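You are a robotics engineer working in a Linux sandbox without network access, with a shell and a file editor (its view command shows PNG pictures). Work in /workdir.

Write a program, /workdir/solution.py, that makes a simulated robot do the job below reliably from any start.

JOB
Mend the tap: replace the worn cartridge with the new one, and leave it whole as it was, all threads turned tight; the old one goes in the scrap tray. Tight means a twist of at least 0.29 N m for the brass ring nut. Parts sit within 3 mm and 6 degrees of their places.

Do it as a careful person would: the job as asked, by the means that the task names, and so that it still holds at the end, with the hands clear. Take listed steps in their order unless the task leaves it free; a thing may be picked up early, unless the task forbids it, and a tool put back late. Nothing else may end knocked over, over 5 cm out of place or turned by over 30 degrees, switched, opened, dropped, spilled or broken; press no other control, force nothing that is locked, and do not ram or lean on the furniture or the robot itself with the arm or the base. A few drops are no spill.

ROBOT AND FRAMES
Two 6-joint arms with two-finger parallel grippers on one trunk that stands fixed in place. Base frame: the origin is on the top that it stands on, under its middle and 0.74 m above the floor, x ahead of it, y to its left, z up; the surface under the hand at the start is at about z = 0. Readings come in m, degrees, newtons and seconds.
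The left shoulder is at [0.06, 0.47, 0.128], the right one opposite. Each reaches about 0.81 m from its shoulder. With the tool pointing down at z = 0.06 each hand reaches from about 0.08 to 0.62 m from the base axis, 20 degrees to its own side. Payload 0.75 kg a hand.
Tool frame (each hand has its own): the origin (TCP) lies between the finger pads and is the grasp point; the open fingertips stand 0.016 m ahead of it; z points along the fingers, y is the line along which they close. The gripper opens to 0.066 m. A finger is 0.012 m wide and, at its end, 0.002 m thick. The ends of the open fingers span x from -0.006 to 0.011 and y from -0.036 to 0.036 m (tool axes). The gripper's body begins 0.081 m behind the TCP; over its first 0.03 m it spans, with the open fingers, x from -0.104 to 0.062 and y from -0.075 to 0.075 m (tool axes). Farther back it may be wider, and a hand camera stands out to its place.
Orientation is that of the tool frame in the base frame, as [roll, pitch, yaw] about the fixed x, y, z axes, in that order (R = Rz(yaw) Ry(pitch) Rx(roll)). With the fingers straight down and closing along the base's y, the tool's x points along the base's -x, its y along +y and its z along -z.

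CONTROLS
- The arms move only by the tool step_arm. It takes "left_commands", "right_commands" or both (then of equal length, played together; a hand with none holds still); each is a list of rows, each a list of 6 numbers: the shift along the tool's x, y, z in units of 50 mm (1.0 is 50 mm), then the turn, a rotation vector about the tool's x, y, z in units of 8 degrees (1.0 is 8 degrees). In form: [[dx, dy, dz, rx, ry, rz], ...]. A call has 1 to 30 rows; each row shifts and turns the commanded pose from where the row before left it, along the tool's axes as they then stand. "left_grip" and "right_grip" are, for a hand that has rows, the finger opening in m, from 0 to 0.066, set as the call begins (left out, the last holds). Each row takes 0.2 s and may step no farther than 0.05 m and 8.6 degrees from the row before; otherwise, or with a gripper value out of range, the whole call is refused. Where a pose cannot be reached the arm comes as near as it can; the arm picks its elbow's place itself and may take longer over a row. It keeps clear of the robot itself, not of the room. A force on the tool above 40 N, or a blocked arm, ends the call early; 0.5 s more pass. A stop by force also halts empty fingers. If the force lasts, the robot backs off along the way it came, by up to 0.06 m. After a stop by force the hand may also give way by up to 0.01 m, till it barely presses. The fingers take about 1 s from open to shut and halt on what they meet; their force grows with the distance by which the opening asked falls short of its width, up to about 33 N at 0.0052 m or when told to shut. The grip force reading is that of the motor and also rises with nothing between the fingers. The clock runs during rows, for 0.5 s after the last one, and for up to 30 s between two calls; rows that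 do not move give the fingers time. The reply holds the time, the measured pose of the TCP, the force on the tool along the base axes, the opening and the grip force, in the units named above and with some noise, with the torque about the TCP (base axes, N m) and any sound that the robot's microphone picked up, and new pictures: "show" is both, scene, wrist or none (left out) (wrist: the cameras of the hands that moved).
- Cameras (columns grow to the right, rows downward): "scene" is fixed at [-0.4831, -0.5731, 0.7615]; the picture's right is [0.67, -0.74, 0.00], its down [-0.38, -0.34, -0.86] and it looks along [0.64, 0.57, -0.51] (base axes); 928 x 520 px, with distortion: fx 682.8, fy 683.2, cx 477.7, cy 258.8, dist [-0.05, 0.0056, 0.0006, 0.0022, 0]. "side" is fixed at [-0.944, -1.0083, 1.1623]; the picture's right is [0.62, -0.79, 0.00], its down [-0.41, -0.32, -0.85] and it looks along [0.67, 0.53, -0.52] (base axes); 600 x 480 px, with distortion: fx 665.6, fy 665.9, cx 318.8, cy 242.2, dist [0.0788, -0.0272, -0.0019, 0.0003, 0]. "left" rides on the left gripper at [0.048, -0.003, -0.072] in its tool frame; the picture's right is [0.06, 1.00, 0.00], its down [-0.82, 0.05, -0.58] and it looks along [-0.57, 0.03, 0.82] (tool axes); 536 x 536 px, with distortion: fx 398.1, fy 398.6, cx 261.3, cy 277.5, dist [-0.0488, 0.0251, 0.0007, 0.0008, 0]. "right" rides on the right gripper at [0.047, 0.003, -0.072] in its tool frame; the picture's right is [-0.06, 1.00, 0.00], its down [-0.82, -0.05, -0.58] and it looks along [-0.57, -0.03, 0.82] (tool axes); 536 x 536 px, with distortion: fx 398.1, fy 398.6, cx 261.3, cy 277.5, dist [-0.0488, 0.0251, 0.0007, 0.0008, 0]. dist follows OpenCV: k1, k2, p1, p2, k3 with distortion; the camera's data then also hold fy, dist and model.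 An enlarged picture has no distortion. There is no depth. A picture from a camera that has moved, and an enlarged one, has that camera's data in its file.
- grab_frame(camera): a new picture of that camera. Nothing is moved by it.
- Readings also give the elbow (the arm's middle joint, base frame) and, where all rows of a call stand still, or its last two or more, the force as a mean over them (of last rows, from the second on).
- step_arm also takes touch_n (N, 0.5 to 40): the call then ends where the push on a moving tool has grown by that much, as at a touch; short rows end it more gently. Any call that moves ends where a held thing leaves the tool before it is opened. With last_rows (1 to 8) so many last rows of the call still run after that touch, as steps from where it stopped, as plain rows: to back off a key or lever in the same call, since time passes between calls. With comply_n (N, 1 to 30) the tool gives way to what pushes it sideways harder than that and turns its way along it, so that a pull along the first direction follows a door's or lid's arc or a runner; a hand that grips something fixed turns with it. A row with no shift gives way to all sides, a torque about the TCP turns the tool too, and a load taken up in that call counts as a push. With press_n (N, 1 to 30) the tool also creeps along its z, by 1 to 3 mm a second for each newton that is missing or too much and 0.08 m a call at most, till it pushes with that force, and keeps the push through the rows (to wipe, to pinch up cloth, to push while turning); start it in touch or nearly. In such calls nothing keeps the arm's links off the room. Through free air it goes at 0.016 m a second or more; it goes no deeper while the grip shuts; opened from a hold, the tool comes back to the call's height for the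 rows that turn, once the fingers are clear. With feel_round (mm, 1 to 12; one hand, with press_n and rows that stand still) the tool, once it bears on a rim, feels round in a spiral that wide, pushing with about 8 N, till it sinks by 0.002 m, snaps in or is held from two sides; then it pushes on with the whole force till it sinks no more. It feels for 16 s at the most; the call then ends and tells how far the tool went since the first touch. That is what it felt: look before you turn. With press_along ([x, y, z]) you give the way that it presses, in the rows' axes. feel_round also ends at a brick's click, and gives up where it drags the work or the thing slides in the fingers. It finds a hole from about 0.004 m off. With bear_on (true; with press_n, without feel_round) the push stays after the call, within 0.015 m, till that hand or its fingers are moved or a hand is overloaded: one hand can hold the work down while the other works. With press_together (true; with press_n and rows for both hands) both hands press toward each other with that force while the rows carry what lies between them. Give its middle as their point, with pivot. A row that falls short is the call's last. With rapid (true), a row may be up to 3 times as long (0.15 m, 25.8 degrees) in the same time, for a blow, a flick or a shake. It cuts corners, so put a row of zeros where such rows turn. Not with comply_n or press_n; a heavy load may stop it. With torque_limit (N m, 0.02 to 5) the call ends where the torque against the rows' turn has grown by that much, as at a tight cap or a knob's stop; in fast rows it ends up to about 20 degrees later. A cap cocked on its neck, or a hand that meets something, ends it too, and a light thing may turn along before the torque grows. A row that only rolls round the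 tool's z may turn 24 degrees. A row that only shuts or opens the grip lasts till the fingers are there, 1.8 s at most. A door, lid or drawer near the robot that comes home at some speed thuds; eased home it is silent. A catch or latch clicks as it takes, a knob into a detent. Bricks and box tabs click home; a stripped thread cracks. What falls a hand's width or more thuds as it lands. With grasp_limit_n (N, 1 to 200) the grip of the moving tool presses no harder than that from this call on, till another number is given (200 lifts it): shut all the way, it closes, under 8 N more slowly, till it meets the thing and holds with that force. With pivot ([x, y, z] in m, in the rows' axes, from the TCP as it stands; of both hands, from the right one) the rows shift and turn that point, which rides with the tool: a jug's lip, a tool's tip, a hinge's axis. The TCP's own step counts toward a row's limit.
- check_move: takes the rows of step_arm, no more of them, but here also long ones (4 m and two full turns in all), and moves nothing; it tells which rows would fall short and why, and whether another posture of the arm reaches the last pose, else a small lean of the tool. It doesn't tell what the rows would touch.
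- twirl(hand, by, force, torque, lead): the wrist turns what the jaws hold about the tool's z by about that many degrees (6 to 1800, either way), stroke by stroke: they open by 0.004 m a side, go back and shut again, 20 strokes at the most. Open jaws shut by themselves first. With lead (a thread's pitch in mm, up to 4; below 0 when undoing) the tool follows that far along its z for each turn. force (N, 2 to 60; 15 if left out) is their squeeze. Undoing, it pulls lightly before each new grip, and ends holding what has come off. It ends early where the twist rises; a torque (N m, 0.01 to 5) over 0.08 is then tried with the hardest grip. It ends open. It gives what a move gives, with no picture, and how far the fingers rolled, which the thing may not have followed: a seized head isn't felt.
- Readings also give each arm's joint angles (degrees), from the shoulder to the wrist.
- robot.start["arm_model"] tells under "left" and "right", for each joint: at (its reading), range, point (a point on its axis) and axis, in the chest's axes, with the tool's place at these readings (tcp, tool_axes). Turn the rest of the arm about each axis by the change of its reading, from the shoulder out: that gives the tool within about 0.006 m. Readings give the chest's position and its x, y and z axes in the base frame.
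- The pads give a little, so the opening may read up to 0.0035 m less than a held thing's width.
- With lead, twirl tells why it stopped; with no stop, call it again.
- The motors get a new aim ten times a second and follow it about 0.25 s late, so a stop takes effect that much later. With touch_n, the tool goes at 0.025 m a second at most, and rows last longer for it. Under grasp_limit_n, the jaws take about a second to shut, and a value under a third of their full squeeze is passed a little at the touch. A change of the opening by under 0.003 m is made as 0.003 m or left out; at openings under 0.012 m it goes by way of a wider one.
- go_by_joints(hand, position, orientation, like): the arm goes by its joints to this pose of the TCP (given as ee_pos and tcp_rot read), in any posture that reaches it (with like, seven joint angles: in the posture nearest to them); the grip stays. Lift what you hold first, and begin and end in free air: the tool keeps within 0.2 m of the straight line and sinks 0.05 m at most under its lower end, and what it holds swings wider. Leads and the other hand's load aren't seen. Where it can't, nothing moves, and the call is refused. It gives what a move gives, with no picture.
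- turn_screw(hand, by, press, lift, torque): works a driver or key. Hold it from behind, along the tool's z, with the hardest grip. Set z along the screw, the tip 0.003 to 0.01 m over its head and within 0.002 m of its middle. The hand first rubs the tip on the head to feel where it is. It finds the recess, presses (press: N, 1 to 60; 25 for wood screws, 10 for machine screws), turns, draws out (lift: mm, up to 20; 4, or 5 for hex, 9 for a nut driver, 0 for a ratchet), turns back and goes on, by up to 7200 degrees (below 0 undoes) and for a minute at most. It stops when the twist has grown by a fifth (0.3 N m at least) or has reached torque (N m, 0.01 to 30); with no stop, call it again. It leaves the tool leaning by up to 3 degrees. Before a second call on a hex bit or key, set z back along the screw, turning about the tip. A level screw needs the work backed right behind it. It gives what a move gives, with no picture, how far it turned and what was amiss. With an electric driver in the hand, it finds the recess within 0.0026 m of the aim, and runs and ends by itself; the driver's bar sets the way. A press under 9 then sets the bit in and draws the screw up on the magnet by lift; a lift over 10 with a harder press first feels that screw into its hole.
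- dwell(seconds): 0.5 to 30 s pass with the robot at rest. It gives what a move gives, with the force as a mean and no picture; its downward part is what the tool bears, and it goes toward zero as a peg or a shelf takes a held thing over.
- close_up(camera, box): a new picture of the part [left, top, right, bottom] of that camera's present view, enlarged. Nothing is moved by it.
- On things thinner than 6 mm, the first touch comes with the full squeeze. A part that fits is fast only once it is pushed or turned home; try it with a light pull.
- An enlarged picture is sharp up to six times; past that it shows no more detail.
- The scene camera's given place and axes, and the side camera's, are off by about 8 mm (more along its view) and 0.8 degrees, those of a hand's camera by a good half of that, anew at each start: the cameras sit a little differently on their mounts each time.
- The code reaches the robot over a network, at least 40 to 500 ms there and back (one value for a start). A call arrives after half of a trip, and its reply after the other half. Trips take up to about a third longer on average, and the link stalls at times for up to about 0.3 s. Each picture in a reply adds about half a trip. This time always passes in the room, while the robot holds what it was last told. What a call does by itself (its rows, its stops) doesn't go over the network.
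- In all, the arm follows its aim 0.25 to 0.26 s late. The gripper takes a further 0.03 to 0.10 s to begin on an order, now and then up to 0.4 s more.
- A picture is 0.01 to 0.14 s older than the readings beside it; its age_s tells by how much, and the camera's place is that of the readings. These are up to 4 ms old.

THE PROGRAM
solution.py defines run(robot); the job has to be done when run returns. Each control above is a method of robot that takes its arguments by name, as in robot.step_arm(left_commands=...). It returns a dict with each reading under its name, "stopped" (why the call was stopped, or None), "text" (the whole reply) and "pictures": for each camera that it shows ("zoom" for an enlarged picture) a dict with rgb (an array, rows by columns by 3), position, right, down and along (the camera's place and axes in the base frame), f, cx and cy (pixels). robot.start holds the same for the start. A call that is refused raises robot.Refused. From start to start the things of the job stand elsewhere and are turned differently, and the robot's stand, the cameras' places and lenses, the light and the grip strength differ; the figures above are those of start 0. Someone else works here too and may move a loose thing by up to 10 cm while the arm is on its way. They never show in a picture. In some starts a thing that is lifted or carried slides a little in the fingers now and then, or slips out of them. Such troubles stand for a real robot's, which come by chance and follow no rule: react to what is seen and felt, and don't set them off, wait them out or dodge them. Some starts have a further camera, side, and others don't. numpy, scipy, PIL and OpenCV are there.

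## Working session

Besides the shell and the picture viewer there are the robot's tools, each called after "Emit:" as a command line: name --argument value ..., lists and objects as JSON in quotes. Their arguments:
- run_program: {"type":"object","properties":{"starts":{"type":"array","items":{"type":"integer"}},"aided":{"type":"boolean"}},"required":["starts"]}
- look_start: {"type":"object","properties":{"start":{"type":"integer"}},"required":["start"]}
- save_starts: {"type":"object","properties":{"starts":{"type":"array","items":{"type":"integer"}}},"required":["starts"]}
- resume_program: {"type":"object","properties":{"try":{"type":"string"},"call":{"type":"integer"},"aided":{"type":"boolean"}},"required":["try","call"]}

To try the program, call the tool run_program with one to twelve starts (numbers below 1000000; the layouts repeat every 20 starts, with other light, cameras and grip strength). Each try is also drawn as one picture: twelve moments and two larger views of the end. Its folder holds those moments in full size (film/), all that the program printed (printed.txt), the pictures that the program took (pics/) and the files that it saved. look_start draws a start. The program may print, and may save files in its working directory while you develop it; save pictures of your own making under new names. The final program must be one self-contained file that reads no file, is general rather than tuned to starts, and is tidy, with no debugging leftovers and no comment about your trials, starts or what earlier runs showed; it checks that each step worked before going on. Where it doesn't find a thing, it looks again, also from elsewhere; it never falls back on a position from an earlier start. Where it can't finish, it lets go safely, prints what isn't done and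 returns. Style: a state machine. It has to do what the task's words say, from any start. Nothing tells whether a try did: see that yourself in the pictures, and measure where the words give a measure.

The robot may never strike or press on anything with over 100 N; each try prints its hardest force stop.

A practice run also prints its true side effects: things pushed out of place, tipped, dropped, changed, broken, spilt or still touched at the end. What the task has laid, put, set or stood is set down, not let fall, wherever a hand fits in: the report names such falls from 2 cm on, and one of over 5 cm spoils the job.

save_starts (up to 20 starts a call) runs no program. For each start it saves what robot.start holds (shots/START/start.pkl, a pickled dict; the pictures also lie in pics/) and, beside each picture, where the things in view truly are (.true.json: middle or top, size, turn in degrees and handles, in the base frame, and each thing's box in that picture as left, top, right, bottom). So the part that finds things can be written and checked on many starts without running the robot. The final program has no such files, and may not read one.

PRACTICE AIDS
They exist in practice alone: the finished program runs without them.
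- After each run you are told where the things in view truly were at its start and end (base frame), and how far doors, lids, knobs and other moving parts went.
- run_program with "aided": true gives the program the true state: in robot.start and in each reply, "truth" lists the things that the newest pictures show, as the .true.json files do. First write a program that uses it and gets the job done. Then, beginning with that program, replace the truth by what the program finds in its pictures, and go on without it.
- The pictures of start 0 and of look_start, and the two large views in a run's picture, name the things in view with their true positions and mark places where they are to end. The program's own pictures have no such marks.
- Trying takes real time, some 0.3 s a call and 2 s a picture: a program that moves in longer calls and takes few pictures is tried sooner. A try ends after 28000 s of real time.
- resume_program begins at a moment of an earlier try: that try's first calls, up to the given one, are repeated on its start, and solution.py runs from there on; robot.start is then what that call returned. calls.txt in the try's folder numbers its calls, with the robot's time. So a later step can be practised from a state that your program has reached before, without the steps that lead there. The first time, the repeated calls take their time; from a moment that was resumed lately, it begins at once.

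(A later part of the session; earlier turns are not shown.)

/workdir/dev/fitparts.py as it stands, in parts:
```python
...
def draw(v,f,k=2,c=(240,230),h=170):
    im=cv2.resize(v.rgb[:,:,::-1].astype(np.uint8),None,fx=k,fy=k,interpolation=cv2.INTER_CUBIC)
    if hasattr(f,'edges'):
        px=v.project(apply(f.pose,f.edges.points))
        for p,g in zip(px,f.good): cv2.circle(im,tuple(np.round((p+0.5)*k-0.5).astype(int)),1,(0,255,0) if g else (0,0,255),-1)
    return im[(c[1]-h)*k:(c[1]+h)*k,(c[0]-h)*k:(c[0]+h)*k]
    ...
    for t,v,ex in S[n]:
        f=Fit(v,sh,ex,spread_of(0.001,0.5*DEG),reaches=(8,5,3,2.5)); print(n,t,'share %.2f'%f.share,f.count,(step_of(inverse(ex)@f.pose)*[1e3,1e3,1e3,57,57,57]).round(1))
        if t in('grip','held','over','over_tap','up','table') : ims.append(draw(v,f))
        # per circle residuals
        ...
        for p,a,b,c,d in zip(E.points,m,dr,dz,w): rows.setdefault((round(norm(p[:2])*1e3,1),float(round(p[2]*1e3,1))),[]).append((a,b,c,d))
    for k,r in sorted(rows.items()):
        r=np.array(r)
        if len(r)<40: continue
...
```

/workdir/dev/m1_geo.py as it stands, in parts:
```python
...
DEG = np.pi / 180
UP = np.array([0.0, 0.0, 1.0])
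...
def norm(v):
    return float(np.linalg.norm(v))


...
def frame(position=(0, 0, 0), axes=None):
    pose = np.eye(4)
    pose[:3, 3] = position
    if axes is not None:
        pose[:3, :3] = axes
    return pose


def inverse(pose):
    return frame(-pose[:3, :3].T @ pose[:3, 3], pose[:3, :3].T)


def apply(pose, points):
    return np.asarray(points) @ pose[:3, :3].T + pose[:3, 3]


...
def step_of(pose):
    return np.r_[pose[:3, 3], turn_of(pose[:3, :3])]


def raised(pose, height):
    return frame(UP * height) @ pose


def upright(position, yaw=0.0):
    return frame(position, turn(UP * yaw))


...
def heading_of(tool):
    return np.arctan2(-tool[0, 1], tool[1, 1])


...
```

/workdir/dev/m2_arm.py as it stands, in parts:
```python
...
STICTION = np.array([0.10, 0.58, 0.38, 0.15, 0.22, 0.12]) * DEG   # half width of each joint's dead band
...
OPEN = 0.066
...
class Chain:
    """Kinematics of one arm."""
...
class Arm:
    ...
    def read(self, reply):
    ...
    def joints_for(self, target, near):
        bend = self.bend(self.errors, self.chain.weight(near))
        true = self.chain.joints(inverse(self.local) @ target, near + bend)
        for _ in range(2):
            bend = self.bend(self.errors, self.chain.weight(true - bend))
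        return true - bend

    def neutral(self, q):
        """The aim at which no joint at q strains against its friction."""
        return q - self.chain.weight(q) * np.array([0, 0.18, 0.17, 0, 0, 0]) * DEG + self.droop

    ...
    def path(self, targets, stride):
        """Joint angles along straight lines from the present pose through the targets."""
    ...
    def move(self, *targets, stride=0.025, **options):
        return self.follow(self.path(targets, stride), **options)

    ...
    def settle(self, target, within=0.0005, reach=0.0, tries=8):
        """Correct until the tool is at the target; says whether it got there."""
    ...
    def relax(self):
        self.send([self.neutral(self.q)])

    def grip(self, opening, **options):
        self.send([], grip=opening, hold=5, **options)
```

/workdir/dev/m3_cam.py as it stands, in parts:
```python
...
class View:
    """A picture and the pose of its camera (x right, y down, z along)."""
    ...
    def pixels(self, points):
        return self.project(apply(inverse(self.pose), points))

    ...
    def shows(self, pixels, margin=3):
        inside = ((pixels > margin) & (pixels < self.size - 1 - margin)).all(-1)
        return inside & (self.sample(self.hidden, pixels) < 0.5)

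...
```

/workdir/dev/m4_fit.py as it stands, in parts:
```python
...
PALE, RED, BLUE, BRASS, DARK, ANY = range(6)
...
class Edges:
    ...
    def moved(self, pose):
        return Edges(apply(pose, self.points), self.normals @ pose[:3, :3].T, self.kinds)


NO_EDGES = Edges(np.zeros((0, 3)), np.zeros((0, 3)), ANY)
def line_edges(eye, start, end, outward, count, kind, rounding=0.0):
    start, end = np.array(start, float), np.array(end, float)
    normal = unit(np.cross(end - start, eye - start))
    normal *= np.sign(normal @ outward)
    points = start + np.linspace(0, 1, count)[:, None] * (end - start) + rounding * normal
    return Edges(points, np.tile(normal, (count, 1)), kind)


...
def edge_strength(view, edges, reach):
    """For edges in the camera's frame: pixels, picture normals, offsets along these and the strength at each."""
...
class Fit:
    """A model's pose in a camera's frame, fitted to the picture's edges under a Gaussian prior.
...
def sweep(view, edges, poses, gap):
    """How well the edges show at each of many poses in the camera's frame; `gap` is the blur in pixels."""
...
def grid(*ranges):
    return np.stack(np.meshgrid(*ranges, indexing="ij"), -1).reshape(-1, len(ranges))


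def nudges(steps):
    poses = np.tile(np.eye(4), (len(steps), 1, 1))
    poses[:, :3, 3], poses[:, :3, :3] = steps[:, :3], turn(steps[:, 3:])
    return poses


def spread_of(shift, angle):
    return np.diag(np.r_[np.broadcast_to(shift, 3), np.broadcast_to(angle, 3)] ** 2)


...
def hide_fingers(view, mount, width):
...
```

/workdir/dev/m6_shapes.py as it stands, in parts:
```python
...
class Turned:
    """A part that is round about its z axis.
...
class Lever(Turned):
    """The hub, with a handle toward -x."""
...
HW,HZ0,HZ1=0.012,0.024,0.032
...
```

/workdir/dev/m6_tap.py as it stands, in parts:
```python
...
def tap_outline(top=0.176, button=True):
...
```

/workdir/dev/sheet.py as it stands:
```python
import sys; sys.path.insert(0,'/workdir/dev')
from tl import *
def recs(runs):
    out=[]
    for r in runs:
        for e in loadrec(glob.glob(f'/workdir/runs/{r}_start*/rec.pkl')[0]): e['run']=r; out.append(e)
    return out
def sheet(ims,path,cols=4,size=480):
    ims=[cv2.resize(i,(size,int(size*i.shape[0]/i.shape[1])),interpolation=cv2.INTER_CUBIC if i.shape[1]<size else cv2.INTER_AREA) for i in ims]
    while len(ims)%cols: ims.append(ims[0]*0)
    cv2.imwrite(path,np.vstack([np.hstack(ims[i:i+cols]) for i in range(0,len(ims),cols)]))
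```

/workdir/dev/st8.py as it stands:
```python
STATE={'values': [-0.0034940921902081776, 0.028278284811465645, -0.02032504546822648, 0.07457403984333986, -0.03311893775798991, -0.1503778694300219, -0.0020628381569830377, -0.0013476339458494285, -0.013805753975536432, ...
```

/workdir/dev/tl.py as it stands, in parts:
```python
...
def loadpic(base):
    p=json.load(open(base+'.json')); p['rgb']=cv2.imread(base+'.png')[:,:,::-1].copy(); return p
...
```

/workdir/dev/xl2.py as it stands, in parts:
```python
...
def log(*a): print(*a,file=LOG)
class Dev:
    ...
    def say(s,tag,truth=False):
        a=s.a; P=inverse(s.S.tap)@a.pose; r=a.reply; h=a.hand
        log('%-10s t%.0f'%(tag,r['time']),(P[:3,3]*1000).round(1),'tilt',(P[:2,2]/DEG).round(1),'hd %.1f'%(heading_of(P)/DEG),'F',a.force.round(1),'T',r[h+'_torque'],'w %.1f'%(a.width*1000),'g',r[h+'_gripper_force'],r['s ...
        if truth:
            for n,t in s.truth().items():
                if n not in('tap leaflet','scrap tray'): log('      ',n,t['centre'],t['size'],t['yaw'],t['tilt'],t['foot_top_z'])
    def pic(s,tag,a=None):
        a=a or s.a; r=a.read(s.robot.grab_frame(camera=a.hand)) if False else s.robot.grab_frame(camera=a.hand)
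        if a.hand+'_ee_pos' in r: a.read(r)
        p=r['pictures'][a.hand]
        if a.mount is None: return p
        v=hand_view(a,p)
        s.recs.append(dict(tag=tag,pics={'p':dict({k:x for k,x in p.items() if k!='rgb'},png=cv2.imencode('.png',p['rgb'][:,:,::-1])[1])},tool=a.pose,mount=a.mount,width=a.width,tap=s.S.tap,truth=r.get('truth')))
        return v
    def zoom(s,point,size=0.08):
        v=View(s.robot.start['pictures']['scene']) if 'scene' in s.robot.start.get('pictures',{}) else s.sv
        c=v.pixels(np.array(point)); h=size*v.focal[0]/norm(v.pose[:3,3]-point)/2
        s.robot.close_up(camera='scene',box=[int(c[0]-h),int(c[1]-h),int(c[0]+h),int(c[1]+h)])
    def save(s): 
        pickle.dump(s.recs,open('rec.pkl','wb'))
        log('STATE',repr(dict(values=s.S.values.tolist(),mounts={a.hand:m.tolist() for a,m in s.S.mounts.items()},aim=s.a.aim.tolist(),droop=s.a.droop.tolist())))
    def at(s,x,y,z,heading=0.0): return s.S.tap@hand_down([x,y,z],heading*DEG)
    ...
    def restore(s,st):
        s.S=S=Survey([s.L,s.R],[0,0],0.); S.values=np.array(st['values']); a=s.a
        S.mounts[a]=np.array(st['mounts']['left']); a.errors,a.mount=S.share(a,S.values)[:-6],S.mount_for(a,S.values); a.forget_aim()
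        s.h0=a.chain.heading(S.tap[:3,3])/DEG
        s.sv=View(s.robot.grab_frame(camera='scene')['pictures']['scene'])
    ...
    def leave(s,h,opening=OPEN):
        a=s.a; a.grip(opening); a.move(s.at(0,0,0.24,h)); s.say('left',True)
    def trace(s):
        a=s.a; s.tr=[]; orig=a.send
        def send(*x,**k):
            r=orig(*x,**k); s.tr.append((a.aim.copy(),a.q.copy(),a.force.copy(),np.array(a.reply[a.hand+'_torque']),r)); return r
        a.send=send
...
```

```bash
cd /workdir/dev; python3 - <<'E'
import re
s=open('m6_shapes.py').read()
s=s[:s.index('HW,HZ0')]+'''HW,HZ0,HZ1=0.0105,0.024,0.032
CARTRIDGE = [(17.5, 0, 36), (16.5, 36, 37), (12, 37, 56), (11, 56, 57), (4.8, 57, 75)]
SHAPES = {
    "button": Turned(RED, [(6.5, 0, 8), (10.8, 8, 15), (9.8, 15, 16)], [(10.8, 8.5), (10.8, 15)]),
    "lever": Lever(ANY, [(23.8, 0, 24.5), (21, 24.5, 27)], [], [(21, 27), (23.6, 24.5), (8.2, 27)]),
    "dome": Turned(ANY, [(27.3, 0, 34), (25.4, 34, 36.6), (21.5, 36.6, 39)], [], [(21.5, 39), (25.5, 36.6), (12.7, 39)]),
    "ring": Turned(PALE, [(20.6, 0, 9)], [(20.6, 0.5), (20.6, 8.5)], [(13.5, 9)]),
    "nut": Turned(BRASS, [(24.2, 0, 20)], [(24.2, 0.5), (23.8, 19.5)], [(12.4, 20)]),
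    "new": Turned(BLUE, CARTRIDGE, [(17.4, 6), (17.4, 36), (11.8, 56)], [(4.8,74)]),
    "old": Turned(ANY, CARTRIDGE, [(17.4, 1), (17.4, 36), (11.8, 56)], [(4.8,74)]),
}
'''
open('m6_shapes.py','w').write(s)
s=open('fitparts.py').read()
s=s.replace("f=Fit(v,sh,ex,spread_of(0.001,0.5*DEG),reaches=(8,5,3,2.5));","g=np.arange(-3,3.1,.5)/1e3; ps=ex@nudges(grid(g,g,g[3:-3],[0],[0],[0])); st=ps[sweep(v,sh(inverse(ex)[:3,3]),ps,2).argmax()]; f=Fit(v,sh,ex,spread_of(0.0015,0.5*DEG),st,reaches=(5,3,2.5));")
s=s.replace("if t in('grip','held','over','over_tap','up','table') :","if t in('held','over_tap','table','picked') :").replace("cv2.circle(im,tuple(np.round((p+0.5)*k-0.5).astype(int)),1,","cv2.circle(im,tuple(np.round((p+0.5)*k-0.5).astype(int)),2,")
s=s.replace("print(n,t,'share %.2f'%f.share,f.count,(step_of(inverse(ex)@f.pose)*[1e3,1e3,1e3,57,57,57]).round(1))","print(n if t=='pre' else '',t,'%.2f'%f.share,*(step_of(inverse(ex)@f.pose)*[1e3,1e3,1e3,57,57,57]).round(1)[:5],end=' |')").replace("    for k,r in sorted","    print()\n    for k,r in sorted")
open('fitparts.py','w').write(s)
E
python3 fitparts.py button lever dome ring nut new old; python3 -c "
import cv2; im=cv2.imread('/tmp/a.png'); print(im.shape)"
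```

```text
button pre 0.61 0.4 -0.6 -0.8 -0.2 0.1 | grip 0.53 0.2 -0.4 -0.7 -0.0 -0.0 | held 1.00 -0.5 0.7 1.2 -0.1 -0.1 | low 1.00 -0.4 0.7 1.2 -0.1 -0.1 | table 0.91 -0.9 0.3 2.8 0.0 -0.0 | over 0.91 -0.8 0.3 2.9 0.0 -0.0 | over 0.93 -0.5 0.3 1.7 0.1 -0.0 | picked 1.00 -0.9 -0.3 1.1 0.0 -0.2 | up 0.72 -0.6 -0.4 0.3 0.0 -0.1 | over_tap 1.00 -1.1 -0.4 1.4 0.0 -0.2 |
    (10.8, 8.5) n 190 -> r 10.72 z 8.19 good 0.75
    (10.8, 15.0) n 230 -> r 10.79 z 15.05 good 0.96
lever pre 0.63 0.4 0.1 -0.6 -0.1 0.1 | grip 0.62 0.3 0.1 -0.8 -0.2 0.1 | held 0.68 0.1 0.1 -0.7 -0.2 0.3 | low 0.68 0.2 0.2 -0.7 -0.0 0.2 | table 0.73 1.1 3.2 1.3 -0.0 0.1 | over 0.71 1.1 3.2 1.4 0.0 0.1 | over 0.75 1.3 3.1 0.2 0.1 0.2 | picked 0.72 1.1 -0.3 -0.9 -0.0 0.1 | up 0.73 1.0 -0.3 -0.9 0.1 0.3 | over_tap 0.59 1.1 -0.3 -0.9 0.0 0.1 |
    (8.2, 27.0) n 480 -> r 8.19 z 26.99 good 0.70
    (21.0, 27.0) n 313 -> r 21.10 z 26.94 good 0.82
    (23.6, 24.5) n 308 -> r 23.56 z 24.45 good 0.56
dome pre 0.82 0.2 -0.2 0.1 0.2 0.2 | grip 0.80 0.1 -0.2 0.0 0.2 0.1 | held 0.87 0.1 -0.2 0.1 0.2 0.1 | low 0.97 0.0 -0.1 0.1 0.3 0.2 | table 0.92 0.7 1.6 1.3 0.0 0.4 | over 0.89 1.0 1.6 1.5 0.0 0.4 | over 0.90 0.8 1.4 0.5 0.2 0.5 | picked 0.94 1.0 0.3 -0.4 0.2 0.6 | up 0.82 1.0 0.3 -0.5 0.2 0.5 | over_tap 0.89 1.0 0.3 -0.5 0.2 0.5 |
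    (12.7, 39.0) n 480 -> r 12.62 z 38.99 good 0.92
    (21.5, 39.0) n 465 -> r 21.53 z 39.07 good 0.85
    (25.5, 36.6) n 402 -> r 25.51 z 36.57 good 0.86
ring pre 0.61 0.1 -0.2 0.2 0.4 0.4 | grip 0.63 0.0 -0.4 0.1 0.4 0.3 | held 0.75 0.0 -0.3 0.1 0.4 0.4 | low 0.73 0.0 -0.3 0.2 0.5 0.3 | table 0.75 -0.9 -0.9 1.4 0.1 -0.1 | over 0.71 -0.6 -1.0 1.2 0.1 -0.1 | over 0.71 -0.6 -1.0 0.7 0.0 -0.2 | picked 0.67 -1.0 0.1 0.3 0.2 -0.0 | up 0.55 -1.0 0.1 0.4 0.1 -0.0 | over_tap 0.67 -1.0 0.2 0.3 0.2 0.0 |
    (13.5, 9.0) n 480 -> r 13.48 z 9.00 good 0.66
    (20.6, 0.5) n 194 -> r 20.63 z 0.50 good 0.60
    (20.6, 8.5) n 271 -> r 20.65 z 8.42 good 0.63
nut pre 0.41 -0.0 -0.3 -0.7 -0.0 0.0 |nut pre 0.53 0.1 -0.1 0.0 -0.1 0.3 | grip 0.53 0.5 -0.0 0.0 0.1 -0.0 | held 0.69 0.6 -0.3 -0.5 -0.0 0.1 | low 0.86 0.5 -0.2 -0.4 0.1 0.3 | table 0.78 -1.8 -1.3 0.9 0.0 -0.0 | over 0.78 -1.4 -1.3 0.9 -0.0 -0.1 | over 0.86 -1.6 -1.4 0.9 0.1 0.2 | picked 0.85 -1.8 -1.1 0.3 0.0 0.4 | up 0.61 -1.8 -1.1 0.3 0.1 0.2 | over_tap 0.34 -0.5 -0.5 -1.7 0.3 0.0 |
    (12.4, 20.0) n 528 -> r 12.40 z 20.00 good 0.80
    (24.2, 0.5) n 202 -> r 24.20 z 0.55 good 0.37
 over 0.70 -1.6 -2.4 0.4 -0.4 -0.1 | over 0.78 -1.4 -2.7 -0.1 -0.5 -0.2 | picked 0.65 0.6 -1.2 -0.8 -0.6 0.0 | up 0.72 0.6 -1.0 -1.0 -0.4 0.0 | over_tap 0.70 0.5 -0.9 -0.7 -0.5 0.1 |
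    (4.8, 74.0) n 207 -> r 4.79 z 73.98 good 0.55
    (11.8, 56.0) n 66 -> r 11.85 z 55.94 good 0.91
    (17.4, 36.0) n 42 -> r 17.46 z 35.66 good 0.98
old pre 0.53 0.3 -0.7 -0.2 -0.4 -0.1 | grip 0.61 0.4 -0.7 -0.8 -0.3 -0.3 | table 0.80 -1.9 -2.4 0.7 0.1 -0.2 |
    (4.8, 74.0) n 116 -> r 4.73 z 73.90 good 0.59
    (11.8, 56.0) n 59 -> r 11.89 z 55.91 good 0.78
    (17.4, 1.0) n 64 -> r 17.47 z 1.28 good 0.41
    (17.4, 36.0) n 42 -> r 17.38 z 35.95 good 0.81
(3000, 2000, 3)
```

```bash
cd /workdir/dev; cat > chk.py <<'E'
import sys; sys.path.insert(0,'/workdir/dev')
from fitparts import *
exec(open('m6_tap.py').read())
R=recs(['008','009','010','011','013'])
SH=Turned(RED, [(6.5, 0, 8), (11, 8, 15), (10, 15, 16)], [(11, 8.2), (11, 15)])
for e in R:
    T=inverse(e['tap'])@e['tool']
    if norm(T[:2,3])>0.1: continue
    v=View(e['pics']['p']); v.pose=e['tool']@e['mount']; hide_fingers(v,e['mount'],e['width'])
    ex=inverse(v.pose)@e['tap']
    if e['width']<0.06 and e['tag']!='button_pre': continue
    f=Fit(v,tap_outline(0.176 if e['tag'] in('cal','button_pre','s_lever2') else 0.14,False),ex,spread_of(0.003,0.15*DEG))
    s='%-10s z %.0f hd %4.0f plate %.2f %3d'%(e['tag'],T[2,3]*1e3,heading_of(T)/DEG,f.share,f.count)+str((step_of(inverse(ex)@f.pose)*[1e3,1e3,1e3,57,57,57]).round(1))
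    if e['tag'] in('cal','button_pre'):
        ex=ex@frame(UP*.16); f=Fit(v,SH,ex,spread_of(0.003,0.15*DEG)); s+=' button %.2f'%f.share+str((step_of(inverse(ex)@f.pose)*1e3)[:3].round(1))
    print(s)
print(inverse(R[0]['mount'])[:3,3],R[-1]['mount'][:3,3])
E
python3 chk.py
```

```text
cal        z 274 hd  -57 plate 0.00   0[0. 0. 0. 0. 0. 0.] button 0.00[0. 0. 0.]
cal        z 243 hd -107 plate 0.18  13[ 1.6  1.3  0.2  0.   0.  -0. ] button 0.07[ 1.6  0.5 -0.6]
cal        z 240 hd  -57 plate 1.00  55[ 3.2  4.3 -2.7  0.  -0.  -0.1] button 0.08[ 0.4  1.3 -1.1]
cal        z 239 hd   -7 plate 1.00  70[ 0.4 -1.2  1.2  0.  -0.  -0.1] button 0.82[ 0.8 -1.9 -1.4]
cal        z 240 hd   43 plate 1.00  39[-1.8  1.2  0.9  0.  -0.  -0. ] button 0.93[-1.5  0.1 -0.7]
cal        z 220 hd   -6 plate 1.00  51[ 0.8  0.2  0.4  0.  -0.  -0.1] button 0.71[ 1.4  0.1 -1.5]
cal        z 220 hd  -57 plate 1.00  23[ 0.4  0.2  0.2  0.   0.  -0. ] button 0.66[ 0.7 -0.5 -1.4]
button_pre z 185 hd  -57 plate 1.00  22[ 0.3 -0.2  0.3  0.   0.  -0. ] button 0.62[ 0.9 -1.3 -2.3]
lever_pre  z 164 hd   -0 plate 1.00  37[-1.   0.3  0.1  0.   0.  -0.1]
dome_pre   z 132 hd  -57 plate 1.00  27[ 0.2 -0.6  0.3  0.  -0.  -0. ]
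s_ring     z 208 hd -106 plate 0.90  65[ 0.5 -1.1  0.9  0.   0.  -0.1]
s_ring     z 209 hd  -57 plate 1.00  67[-0.4 -0.2  0.7  0.  -0.  -0. ]
s_ring     z 210 hd   -7 plate 1.00  76[-0.5 -0.5  0.3  0.   0.  -0. ]
s_ring     z 210 hd   -7 plate 1.00  48[ 0.3  0.1  0.3  0.  -0.  -0. ]
s_ring     z 211 hd  -57 plate 1.00  33[ 0.1  0.1  0.7  0.  -0.  -0.1]
ring_pre   z 141 hd  -57 plate 1.00  27[ 0.1 -0.4  0.3  0.  -0.  -0. ]
s_nut      z 198 hd -107 plate 0.93  67[-0.1  0.5  0.6  0.   0.  -0. ]
s_nut      z 200 hd  -57 plate 1.00  67[-0.4  0.   0.6  0.  -0.  -0. ]
s_nut      z 199 hd   -7 plate 1.00  75[-0.3 -0.5  0.2  0.   0.   0. ]
s_nut      z 200 hd   -7 plate 1.00  45[ 0.5  0.2  0.2  0.   0.  -0. ]
s_nut      z 200 hd  -57 plate 1.00  34[ 0.3  0.   0.5  0.  -0.  -0.1]
nut_pre    z 122 hd  -57 plate 1.00  26[-0.1 -0.4  0.1  0.  -0.  -0. ]
nut_tw     z 120 hd  -58 plate 1.00  24[ 0.1 -0.5  0.1  0.  -0.  -0. ]
nut_tw     z 120 hd  -60 plate 1.00  24[ 0.1 -0.6  0.1  0.  -0.  -0. ]
nut_tw     z 120 hd  -61 plate 1.00  24[ 0.1 -0.5  0.1  0.   0.  -0. ]
nut_tw     z 120 hd  -62 plate 1.00  23[ 0.2 -0.6  0.1  0.  -0.  -0. ]
nut_tw     z 120 hd  -64 plate 1.00  23[ 0.2 -0.7  0.2  0.   0.  -0. ]
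nut_tw     z 120 hd  -65 plate 1.00  23[ 0.  -0.5 -0.   0.   0.  -0. ]
nut_tw     z 123 hd  -66 plate 1.00  23[ 0.1 -0.3  0.3  0.  -0.  -0. ]
nut_tw     z 124 hd  -66 plate 1.00  23[ 0.2 -0.6  0.1  0.  -0.  -0. ]
nut_pre    z 125 hd  -57 plate 1.00  27[ 0.2 -0.5  0.3  0.  -0.  -0. ]
s_old      z 201 hd -108 plate 0.94  68[ 0.1  0.5  0.7  0.   0.  -0. ]
s_old      z 200 hd  -57 plate 1.00  67[-0.2 -0.2  0.8  0.  -0.   0. ]
s_old      z 200 hd   -7 plate 1.00  75[-0.1 -0.2  0.3  0.   0.   0. ]
s_old      z 199 hd   -7 plate 1.00  47[ 0.2  0.3  0.2  0.   0.  -0. ]
s_old      z 201 hd  -57 plate 1.00  32[ 0.2  0.   0.7  0.  -0.  -0.1]
old_pre    z 134 hd  -57 plate 1.00  27[ 0.2 -0.7  0.9  0.  -0.  -0. ]
s_empty    z 180 hd -107 plate 0.89  64[ 0.   0.5  0.7  0.   0.  -0. ]
s_empty    z 180 hd  -57 plate 0.99  66[-0.1 -0.1  0.4  0.1 -0.  -0. ]
s_empty    z 179 hd   -7 plate 1.00  75[ 0.  -0.3  0.3  0.   0.  -0. ]
s_empty    z 180 hd   -7 plate 1.00  43[-0.9  0.1  0.3  0.   0.  -0. ]
s_empty    z 181 hd  -57 plate 1.00  30[-0.1  0.1  0.7  0.  -0.  -0. ]
s_new      z 200 hd -108 plate 0.94  68[0.1 0.4 0.7 0.  0.  0. ]
s_new      z 200 hd  -57 plate 1.00  67[-0.1  0.   0.7  0.  -0.   0. ]
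s_new      z 200 hd   -7 plate 1.00  75[-0.4 -0.6  0.2  0.   0.  -0. ]
s_new      z 201 hd   -7 plate 1.00  45[ 0.1  0.3  0.3  0.  -0.   0. ]
s_new      z 199 hd  -57 plate 1.00  32[-0.2 -0.2  0.7  0.  -0.  -0. ]
s_dome2    z 210 hd  -57 plate 1.00  34[-0.  -0.1  0.7  0.  -0.  -0.1]
s_dome2    z 210 hd   -8 plate 1.00  72[ 0.  -0.1  0.4  0.   0.  -0.1]
s_lever2   z 219 hd  -57 plate 1.00  23[ 0.3  0.2  0.3  0.   0.  -0. ]
s_lever2   z 220 hd   -7 plate 1.00  66[-0.2  0.2  0.4  0.   0.  -0. ]
[-0.003  -0.0006  0.0811] [ 0.0458  0.0004 -0.0669]
```

```bash
cd /workdir/dev; cat > e12.py <<'E'
def run(robot):
    d=Dev(robot); d.restore(STATE); a=d.a; h=d.h0; d.trace()
    roll=np.eye(6)[5]*DEG; total=0
    for k in range(8):
        a.grip(OPEN); z=0.1245-0.0009*k
        a.move(d.at(0,0,z+0.002,h+110)); a.settle(d.at(0,0,z,h+110)); a.relax(); a.grip(0)
        a.send([a.neutral(a.joints_for(raised(a.pose,-0.003),a.q))],hold=2); q0=a.q[5]; before=a.aim.copy()
        st=a.send([a.aim-4*i*roll for i in range(1,56)],torque_limit=0.15); total+=(q0-a.q[5])/DEG; d.say('turn %d'%total)
        if st: break
    log('aim before-q',((before-a.q)/DEG).round(2),'neutral-q',((a.neutral(a.q)-a.q)/DEG).round(2))
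    a.send([],hold=4); d.say('still')
    a.grip(OPEN); d.say('opened'); a.send([],hold=8); d.say('still')
    a.send([a.neutral(a.joints_for(d.at(0,0,0.16,h),a.q))],hold=3); d.say('raised'); log('lag',((a.aim-a.neutral(a.q))/DEG).round(2))
    a.settle(d.at(0,0,0.12,h)); a.relax(); a.grip(0)
    for i in range(25):
        a.send([a.aim-2*roll],hold=2); d.say('tight',i%5==4)
    a.relax(); d.leave(h)
    a.move(d.at(-0.06,-0.14,0.24,h),grip=0.02); a.move(d.at(-0.06,-0.14,0.03,h)); a.settle(d.at(-0.06,-0.14,0.022,h))
    q=a.q
    for z in np.arange(0.021,0.010,-0.001):
        q1=a.joints_for(d.at(-0.06,-0.14,z,h),q); st=a.send([a.neutral(q1)+np.clip((q1-q)/(0.12*DEG),-1,1)*STICTION],hold=2); q=q1; d.say('tip %.0f'%(z*1000))
    a.move(d.at(-0.06,-0.14,0.1,h))
    for hd in (h,h+90):
        a.move(d.at(-0.06,-0.14,0.2,hd),grip=OPEN); d.pic('hand'); d.zoom(apply(d.S.tap,[-0.06,-0.14,0.3]),0.6)
    d.save()
E
./mk.sh m1_geo.py m2_arm.py m3_cam.py m4_fit.py m5_cal.py m6_tap.py xl2.py st8.py e12.py
```

```text
(no output)
```

Emit:
resume_program --try "011_start0" --call 394 --aided true

```text
start 0: the program ran to its end; ended at 869 s after 127 calls; force stops 0; side effects: none; picture: runs/014_start0/film.png
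truly, at the start (base frame, m): new cartridge middle [0.138, 0.089, 0.038], turned 42.0 degrees; chrome dome middle [0.27, 0.15, 0.12], turned -90.0 degrees; tap lever middle [0.233, 0.15, 0.157], turned -90.0 degrees; red index button middle [0.27, 0.15, 0.168], turned -90.0 degrees; scrap tray top [0.293, -0.181, 0.004], turned -101.0 degrees; tap leaflet middle [0.479, 0.342, 0.133], turned -95.0 degrees; scrap tray middle [0.293, -0.181, 0.015], turned -101.0 degrees
truly, at the end (base frame, m): new cartridge middle [0.27, 0.15, 0.12], turned 43.0 degrees; white limit ring middle [0.152, 0.284, 0.005], turned -33.0 degrees; brass ring nut middle [0.27, 0.15, 0.113], turned -105.0 degrees; chrome dome middle [0.27, 0.283, 0.02], turned -33.0 degrees; tap lever middle [0.232, 0.377, 0.017], turned -90.0 degrees; red index button middle [0.205, 0.285, 0.008], turned -34.0 degrees; worn cartridge middle [0.076, 0.189, 0.038], turned -34.0 degrees; scrap tray top [0.293, -0.181, 0.004], turned -101.0 degrees; scrap tray middle [0.293, -0.181, 0.015], turned -101.0 degrees; tap leaflet middle [0.479, 0.342, 0.133], turned -95.0 degrees
```

```bash
cd /workdir/runs/014_start0; grep -v -E "worn|chrome|lever|button|white|new car|STATE|^$" log.txt | cut -c1-330 | sed -E 's/ g [0-9.]+//; s/tilt \[[^]]*\]//' | head -70; ls pics/*zoom.png
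```

```text
turn 218   t660 [  0.6   0.  123.9]  hd -166.2 F [ 0.4 -1.   0.1] T [-0.06, 0.09, 0.11] w 47.6  
turn 438   t689 [ -0.3   0.  123. ]  hd -166.6 F [ 1.1 -1.9  0.8] T [-0.23, 0.12, 0.08] w 47.3  
turn 657   t718 [ -0.5  -0.1 122.3]  hd -166.5 F [-1.4 -2.1  3.6] T [-0.26, 0.17, 0.11] w 48.1  
turn 876   t748 [  0.6   0.1 120.3]  hd -166.2 F [ 1.1 -0.7  1.5] T [0.24, 0.24, 0.07] w 48.1  
turn 1079  t779 [  0.    0.  119.7]  hd -149.8 F [-0.4  2.4 -0.2] T [-0.25, -0.07, -0.41] w 47.3 stopped in row 23 (left hand): the torque grew by the amount asked; the commanded pose is now the measured one ['stopped in row 23 (left hand): the torque grew by the amount asked; the commanded pose is now the
aim before-q [ -0.19  -0.62  -0.14   0.34  -0.39 202.29] neutral-q [ 0.   -0.86 -0.48  0.    0.    0.  ]
still      t781 [  0.    0.  119.7]  hd -149.5 F [-0.2  1.   0.1] T [-0.24, -0.1, -0.38] w 47.3  
opened     t782 [  0.1   0.  119.8]  hd -147.1 F [-0.5  1.1 -0.6] T [-0.21, -0.05, -0.04] w 66.0  
still      t785 [  0.1   0.1 119.8]  hd -147.1 F [-0.5  0.9 -0.7] T [-0.16, 0.02, 0.0] w 66.0  
raised     t788 [  0.    0.9 152. ]  hd -54.8 F [ 0.3 -0.7 -3.4] T [-0.12, -0.13, -0.03] w 66.0  
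lag [ 0.11 -0.82 -0.45 -0.07  0.28 -2.29]
tight      t802 [  1.4  -1.9 120.2]  hd -57.9 F [-1.5  1.6  0.2] T [0.03, -0.22, 0.16] w 47.6  
tight      t803 [  1.4  -1.9 120.2]  hd -58.3 F [-0.8  0.4 -0.1] T [-0.04, -0.01, 0.29] w 47.6  
tight      t804 [  1.3  -2.  120.2]  hd -59.6 F [-0.7  0.4 -0. ] T [0.02, 0.06, 0.49] w 47.6  
tight      t806 [  1.3  -2.  120.2]  hd -61.1 F [-1.7  1.3 -0.3] T [-0.19, -0.01, 0.53] w 47.6  
tight      t807 [  1.2  -1.9 120.2]  hd -62.8 F [-1.9  1.7 -0. ] T [-0.2, 0.01, 0.61] w 47.6  
       brass ring nut [0.27, 0.15, 0.113] [0.049, 0.049, 0.02] -97.0 0 [0.103, 0.123]
tight      t808 [  1.1  -1.8 120.2]  hd -64.1 F [-1.5  1.4  1.4] T [0.0, -0.05, 0.69] w 47.6  
tight      t810 [  1.   -1.7 120.2]  hd -65.7 F [-3.4  3.4  0.4] T [-0.08, -0.18, 0.76] w 47.6  
tight      t811 [  0.9  -1.6 120.2]  hd -67.2 F [-3.4  3.4  1.1] T [-0.16, -0.12, 0.81] w 47.6  
tight      t812 [  0.7  -1.3 120.4]  hd -69.1 F [-3.3  3.6  0.5] T [-0.16, -0.08, 0.84] w 47.6  
tight      t813 [  0.5  -1.1 120.5]  hd -70.6 F [-4.   3.6  2.2] T [-0.09, -0.07, 0.93] w 47.6  
       brass ring nut [0.27, 0.15, 0.113] [0.049, 0.049, 0.02] -102.0 0 [0.103, 0.123]
tight      t815 [  0.3  -0.5 120.5]  hd -72.4 F [-4.   3.7  3. ] T [-0.07, -0.11, 0.95] w 47.6  
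tight      t816 [ -0.1   0.6 120.4]  hd -75.2 F [-5.1  6.4  2.7] T [-0.06, -0.16, 0.85] w 47.8  
tight      t817 [ -0.2   1.1 120.3]  hd -76.6 F [-6.1  7.4  6.1] T [0.0, -0.25, 0.91] w 47.8  
tight      t819 [ -0.3   1.6 120.4]  hd -78.5 F [-6.5  7.9  5.6] T [-0.06, -0.14, 0.87] w 48.1  
tight      t820 [ -0.2   2.8 120.3]  hd -81.8 F [-7.6 10.6  7. ] T [-0.08, -0.24, 0.65] w 47.8  
       brass ring nut [0.27, 0.15, 0.113] [0.049, 0.049, 0.02] -103.0 0 [0.103, 0.123]
tight      t821 [ -0.1   4.  120.6]  hd -84.5 F [-7.4 11.   7.5] T [0.03, -0.18, 0.62] w 47.6  
tight      t823 [  0.1   4.6 120.6]  hd -86.4 F [-8.2 13.5  6. ] T [-0.03, -0.24, 0.63] w 47.3  
tight      t824 [  0.5   2.8 120.7]  hd -91.3 F [-4.1  6.7  7.1] T [0.3, 0.33, 0.17] w 47.3  
tight      t825 [  0.2   2.2 120.4]  hd -92.8 F [-3.8  5.   3. ] T [0.31, 0.16, 0.27] w 47.3  
tight      t826 [  0.1   1.7 120.4]  hd -94.3 F [-3.5  5.1  4. ] T [0.26, 0.26, 0.35] w 47.3  
       brass ring nut [0.27, 0.15, 0.113] [0.049, 0.049, 0.02] -104.0 0 [0.103, 0.123]
tight      t828 [  0.    1.3 120.7]  hd -95.2 F [-3.3  4.5  0.2] T [0.13, -0.04, 0.51] w 47.6  
tight      t829 [ -0.    0.9 120.7]  hd -96.4 F [-3.4  4.6  0.3] T [0.08, 0.21, 0.66] w 47.6  
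tight      t830 [  0.3   0.3 120.8]  hd -97.9 F [-2.8  2.8  1. ] T [0.14, 0.19, 0.71] w 47.6  
tight      t832 [  0.3   0.2 120.8]  hd -99.1 F [-4.2  5.2  2.4] T [0.03, 0.03, 0.83] w 47.8  
tight      t833 [  0.4   1.  120.7]  hd -101.3 F [-5.4  7.4  4.8] T [-0.11, -0.35, 0.83] w 47.8  
       brass ring nut [0.27, 0.15, 0.113] [0.049, 0.049, 0.02] -105.0 0 [0.103, 0.123]
left       t838 [ -0.5  -1.6 238.4]  hd -57.1 F [-2.8  1.8 -2.8] T [-0.13, -0.14, -0.01] w 65.8  
       brass ring nut [0.27, 0.15, 0.113] [0.049, 0.049, 0.02] -105.0 0 [0.103, 0.123]
tip 21     t848 [ -59.9 -140.3   20.2]  hd -57.2 F [ 0.6 -1.6  2.1] T [0.16, 0.07, 0.02] w 20.3  
tip 20     t849 [ -59.9 -140.    19.4]  hd -57.2 F [-1.1  3.9  1. ] T [-0.13, -0.05, -0.06] w 20.3  
tip 19     t850 [ -60.  -140.    19.2]  hd -57.2 F [-1.1  3.2  1. ] T [0.05, -0.01, -0.01] w 20.3  
tip 18     t852 [ -59.9 -140.    17.9]  hd -57.2 F [-1.6  4.3  0.2] T [0.02, 0.01, 0.02] w 20.3  
tip 17     t853 [ -59.9 -140.    17.5]  hd -57.2 F [-1.4  3.7  1.5] T [0.08, 0.06, -0.03] w 20.3  
tip 16     t854 [ -60.1 -140.    16.7]  hd -57.2 F [-0.8  2.8  1.6] T [0.18, 0.03, 0.04] w 20.3  
tip 15     t855 [ -59.8 -140.4   15.5]  hd -57.2 F [-0.6  2.9  1.5] T [0.18, 0.03, -0.01] w 20.3  
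tip 14     t857 [ -59.5 -141.1   15.4]  hd -57.2 F [-0.6  1.2  2.4] T [0.08, 0.04, -0.02] w 20.3  
tip 13     t858 [ -59.5 -141.1   15.4]  hd -57.2 F [-0.9  4.   5.4] T [-0.04, 0.06, -0.01] w 20.3  
tip 12     t859 [ -59.6 -141.1   15.4]  hd -57.2 F [-1.9  4.   8.5] T [0.06, 0.16, -0.03] w 20.3  
tip 11     t860 [ -59.6 -141.1   15.4]  hd -57.2 F [-1.5  4.6 10.2] T [0.08, 0.15, -0.01] w 20.0  
pics/573_zoom.png
pics/576_zoom.png
```

```bash
cd /workdir/dev; cat > hand.py <<'E'
import sys; sys.path.insert(0,'/workdir/dev')
from fitparts import *
R=recs(['014']); ims=[]
BOX=[((-.012,-.045,-.015),(.014,.045,.016)),((-.036,-.07,-.081),(.03,.07,-.015)),((-.104,-.075,-.111),(.062,.075,-.081)),((-.125,-.075,-.19),(.062,.075,-.111))]
for e,n in zip(R,('573','576')):
    v=View(loadpic(f'/workdir/runs/014_start0/pics/{n}_zoom')); im=v.rgb[:,:,::-1].astype(np.uint8); im=np.clip(im*2.,0,255).astype(np.uint8).copy()
    T=frame([.27,.15,0])@inverse(e['tap'])@e['tool']
    off=np.zeros(2)
    for lo,hi in BOX:
        c=grid(*zip(lo,hi)); p=v.pixels(apply(T,c))
        for i in range(8):
            for j in range(i):
                if bin(i^j).count('1')==1: cv2.line(im,tuple(p[i].astype(int)),tuple(p[j].astype(int)),(0,255,255),1)
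    ims.append(im)
sheet(ims,'/tmp/a.png',2,928)
E
python3 hand.py
```

```text
(no output)
```

View /tmp/a.png

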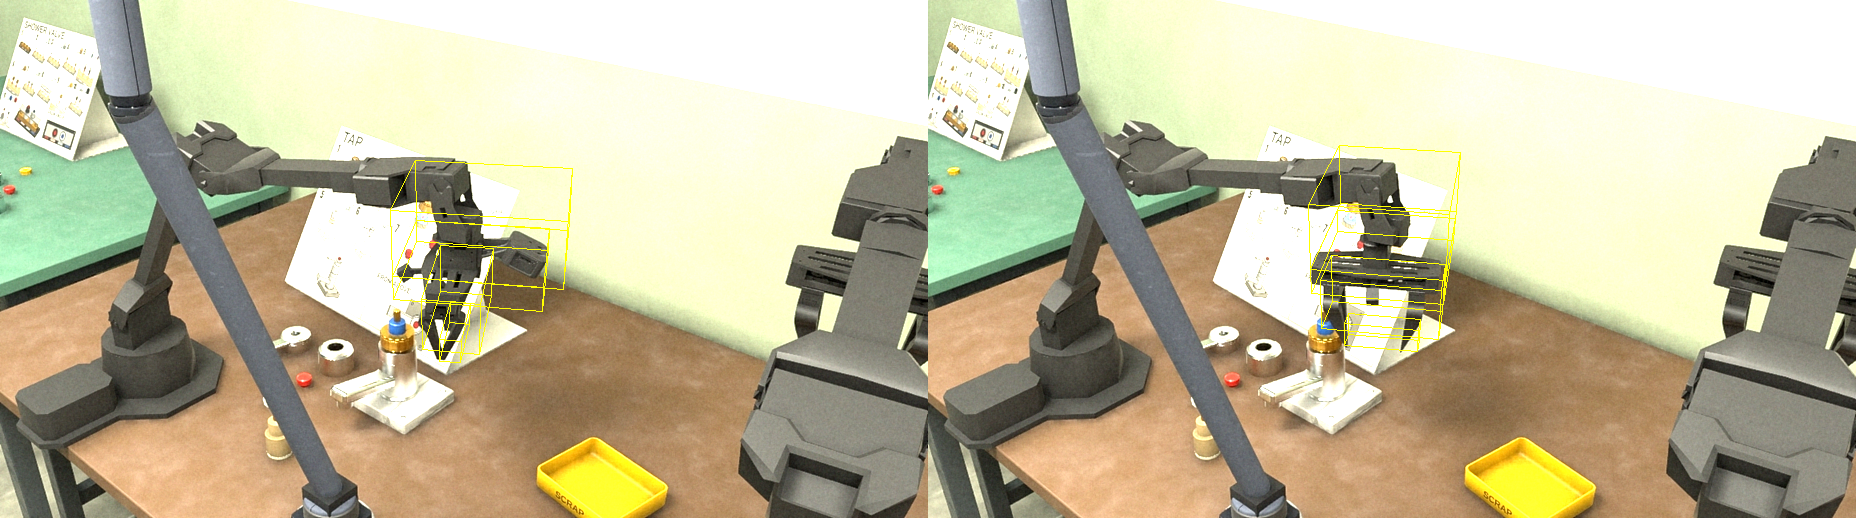

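```bash
cd /workdir/dev; cat > scan2.py <<'E'
import sys; sys.path.insert(0,'/workdir/dev')
from fitparts import *
R=recs(['008','009','010','011','013'])
def V(e):
    v=View(e['pics']['p']); v.pose=e['tool']@e['mount']; hide_fingers(v,e['mount'],e['width']); return v
def best(views,make,*ranges):
    G=grid(*ranges); sc=np.zeros(len(G))
    for v,P in views:
        eye=inverse(P)[:3,3]
        for i,g in enumerate(G):
            E=make(eye,*g); px,n,st,s=edge_strength(v,E.moved(P),0); sc[i]+=(np.minimum(s[:,0],0.3)*v.shows(px)).mean()
    o=np.argsort(-sc)[:4]; return [((G[i]*1e3).round(1).tolist(),round(sc[i]/len(views),3)) for i in o]
def rails(x0,x1):
    return lambda eye,w,z0,z1: sum((line_edges(eye,[x0,s*w,z0],[x1,s*w,z1],[0,s,0],20,ANY) for s in(-1,1)),NO_EDGES)
vs=[(V(e),e) for e in R if e['tag'] in('s_ring','s_empty','s_nut')]
print('spout',best([(v,inverse(v.pose)@e['tap']) for v,e in vs[:10]],rails(-0.06,-0.12),np.arange(14,20,.7)/1e3,np.arange(50,72,2)/1e3,np.arange(56,84,2)/1e3))
vs=[(V(e),e) for e in R if e['tag'] in('s_lever2','lever_pre','button_pre','lever_grip')]+[(V(e),e) for e in R if e['tag']=='cal'][4:]
print('handle',best([(v,inverse(v.pose)@e['tap']@frame(UP*.14)) for v,e in vs],rails(-0.03,-0.09),np.arange(8,13,.5)/1e3,np.arange(16,28,1.5)/1e3,np.arange(24,36,1.5)/1e3))
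print(Chain(pickle.load(open('/workdir/shots/0/start.pkl','rb')),'left').__dict__)
ims=[]
for s in (0,5,15,4):
    p=pickle.load(open(f'/workdir/shots/{s}/start.pkl','rb'))['pictures']['scene']; v=View(p); im=p['rgb'][:,:,::-1].copy()
    t=[t for t in json.load(open(f'/workdir/shots/{s}/pics/000_scene.true.json'))['things'] if t['name']=='tap leaflet'][0]
    P=upright([*t['centre'][:2],0],(t['yaw']+90)*DEG)
    c=np.array([[-.0965,-.21,0],[-.0965,.21,0],[0.025,.21,.265],[0.025,-.21,.265]]); cv2.polylines(im,[v.pixels(apply(P,c)).round().astype(np.int32)],True,(0,0,255),1)
    for z,r in ((0,.047),(.04,.047)):
        a=np.linspace(0,6.3,30); cv2.polylines(im,[v.pixels(np.c_[r*np.cos(a),r*np.sin(a),z+0*a]).round().astype(np.int32)],True,(0,255,255),1)
    cv2.polylines(im,[v.pixels(np.array([[0,0,.07],[-.2,0,.6]])).round().astype(np.int32)],True,(0,255,255),1)
    for r,z in((.115,0),(.07,.07)): cv2.polylines(im,[v.pixels(np.c_[.06+r*np.cos(a),.47+r*np.sin(a),z+0*a]).round().astype(np.int32)],True,(0,255,255),1)
    ims.append(im)
sheet(ims,'/tmp/a.png',2,928)
E
python3 scan2.py | tail -22 | grep -E "spout|handle|span"
```

```text
spout [([14.0, 68.0, 82.0], np.float64(0.049)), ([15.4, 66.0, 80.0], np.float64(0.047)), ([15.4, 64.0, 82.0], np.float64(0.043)), ([14.7, 66.0, 82.0], np.float64(0.043))]
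handle [([9.5, 23.5, 33.0], np.float64(0.048)), ([10.0, 23.5, 31.5], np.float64(0.047)), ([9.5, 22.0, 33.0], np.float64(0.046)), ([9.5, 22.0, 34.5], np.float64(0.046))]
       [ 0.    ,  0.    ,  0.    ,  1.    ]]), 'shoulder': array([0.06  , 0.4701, 0.128 ]), 'hand_length': 0.19972025435593654, 'span': 0.6059658379312318}
```

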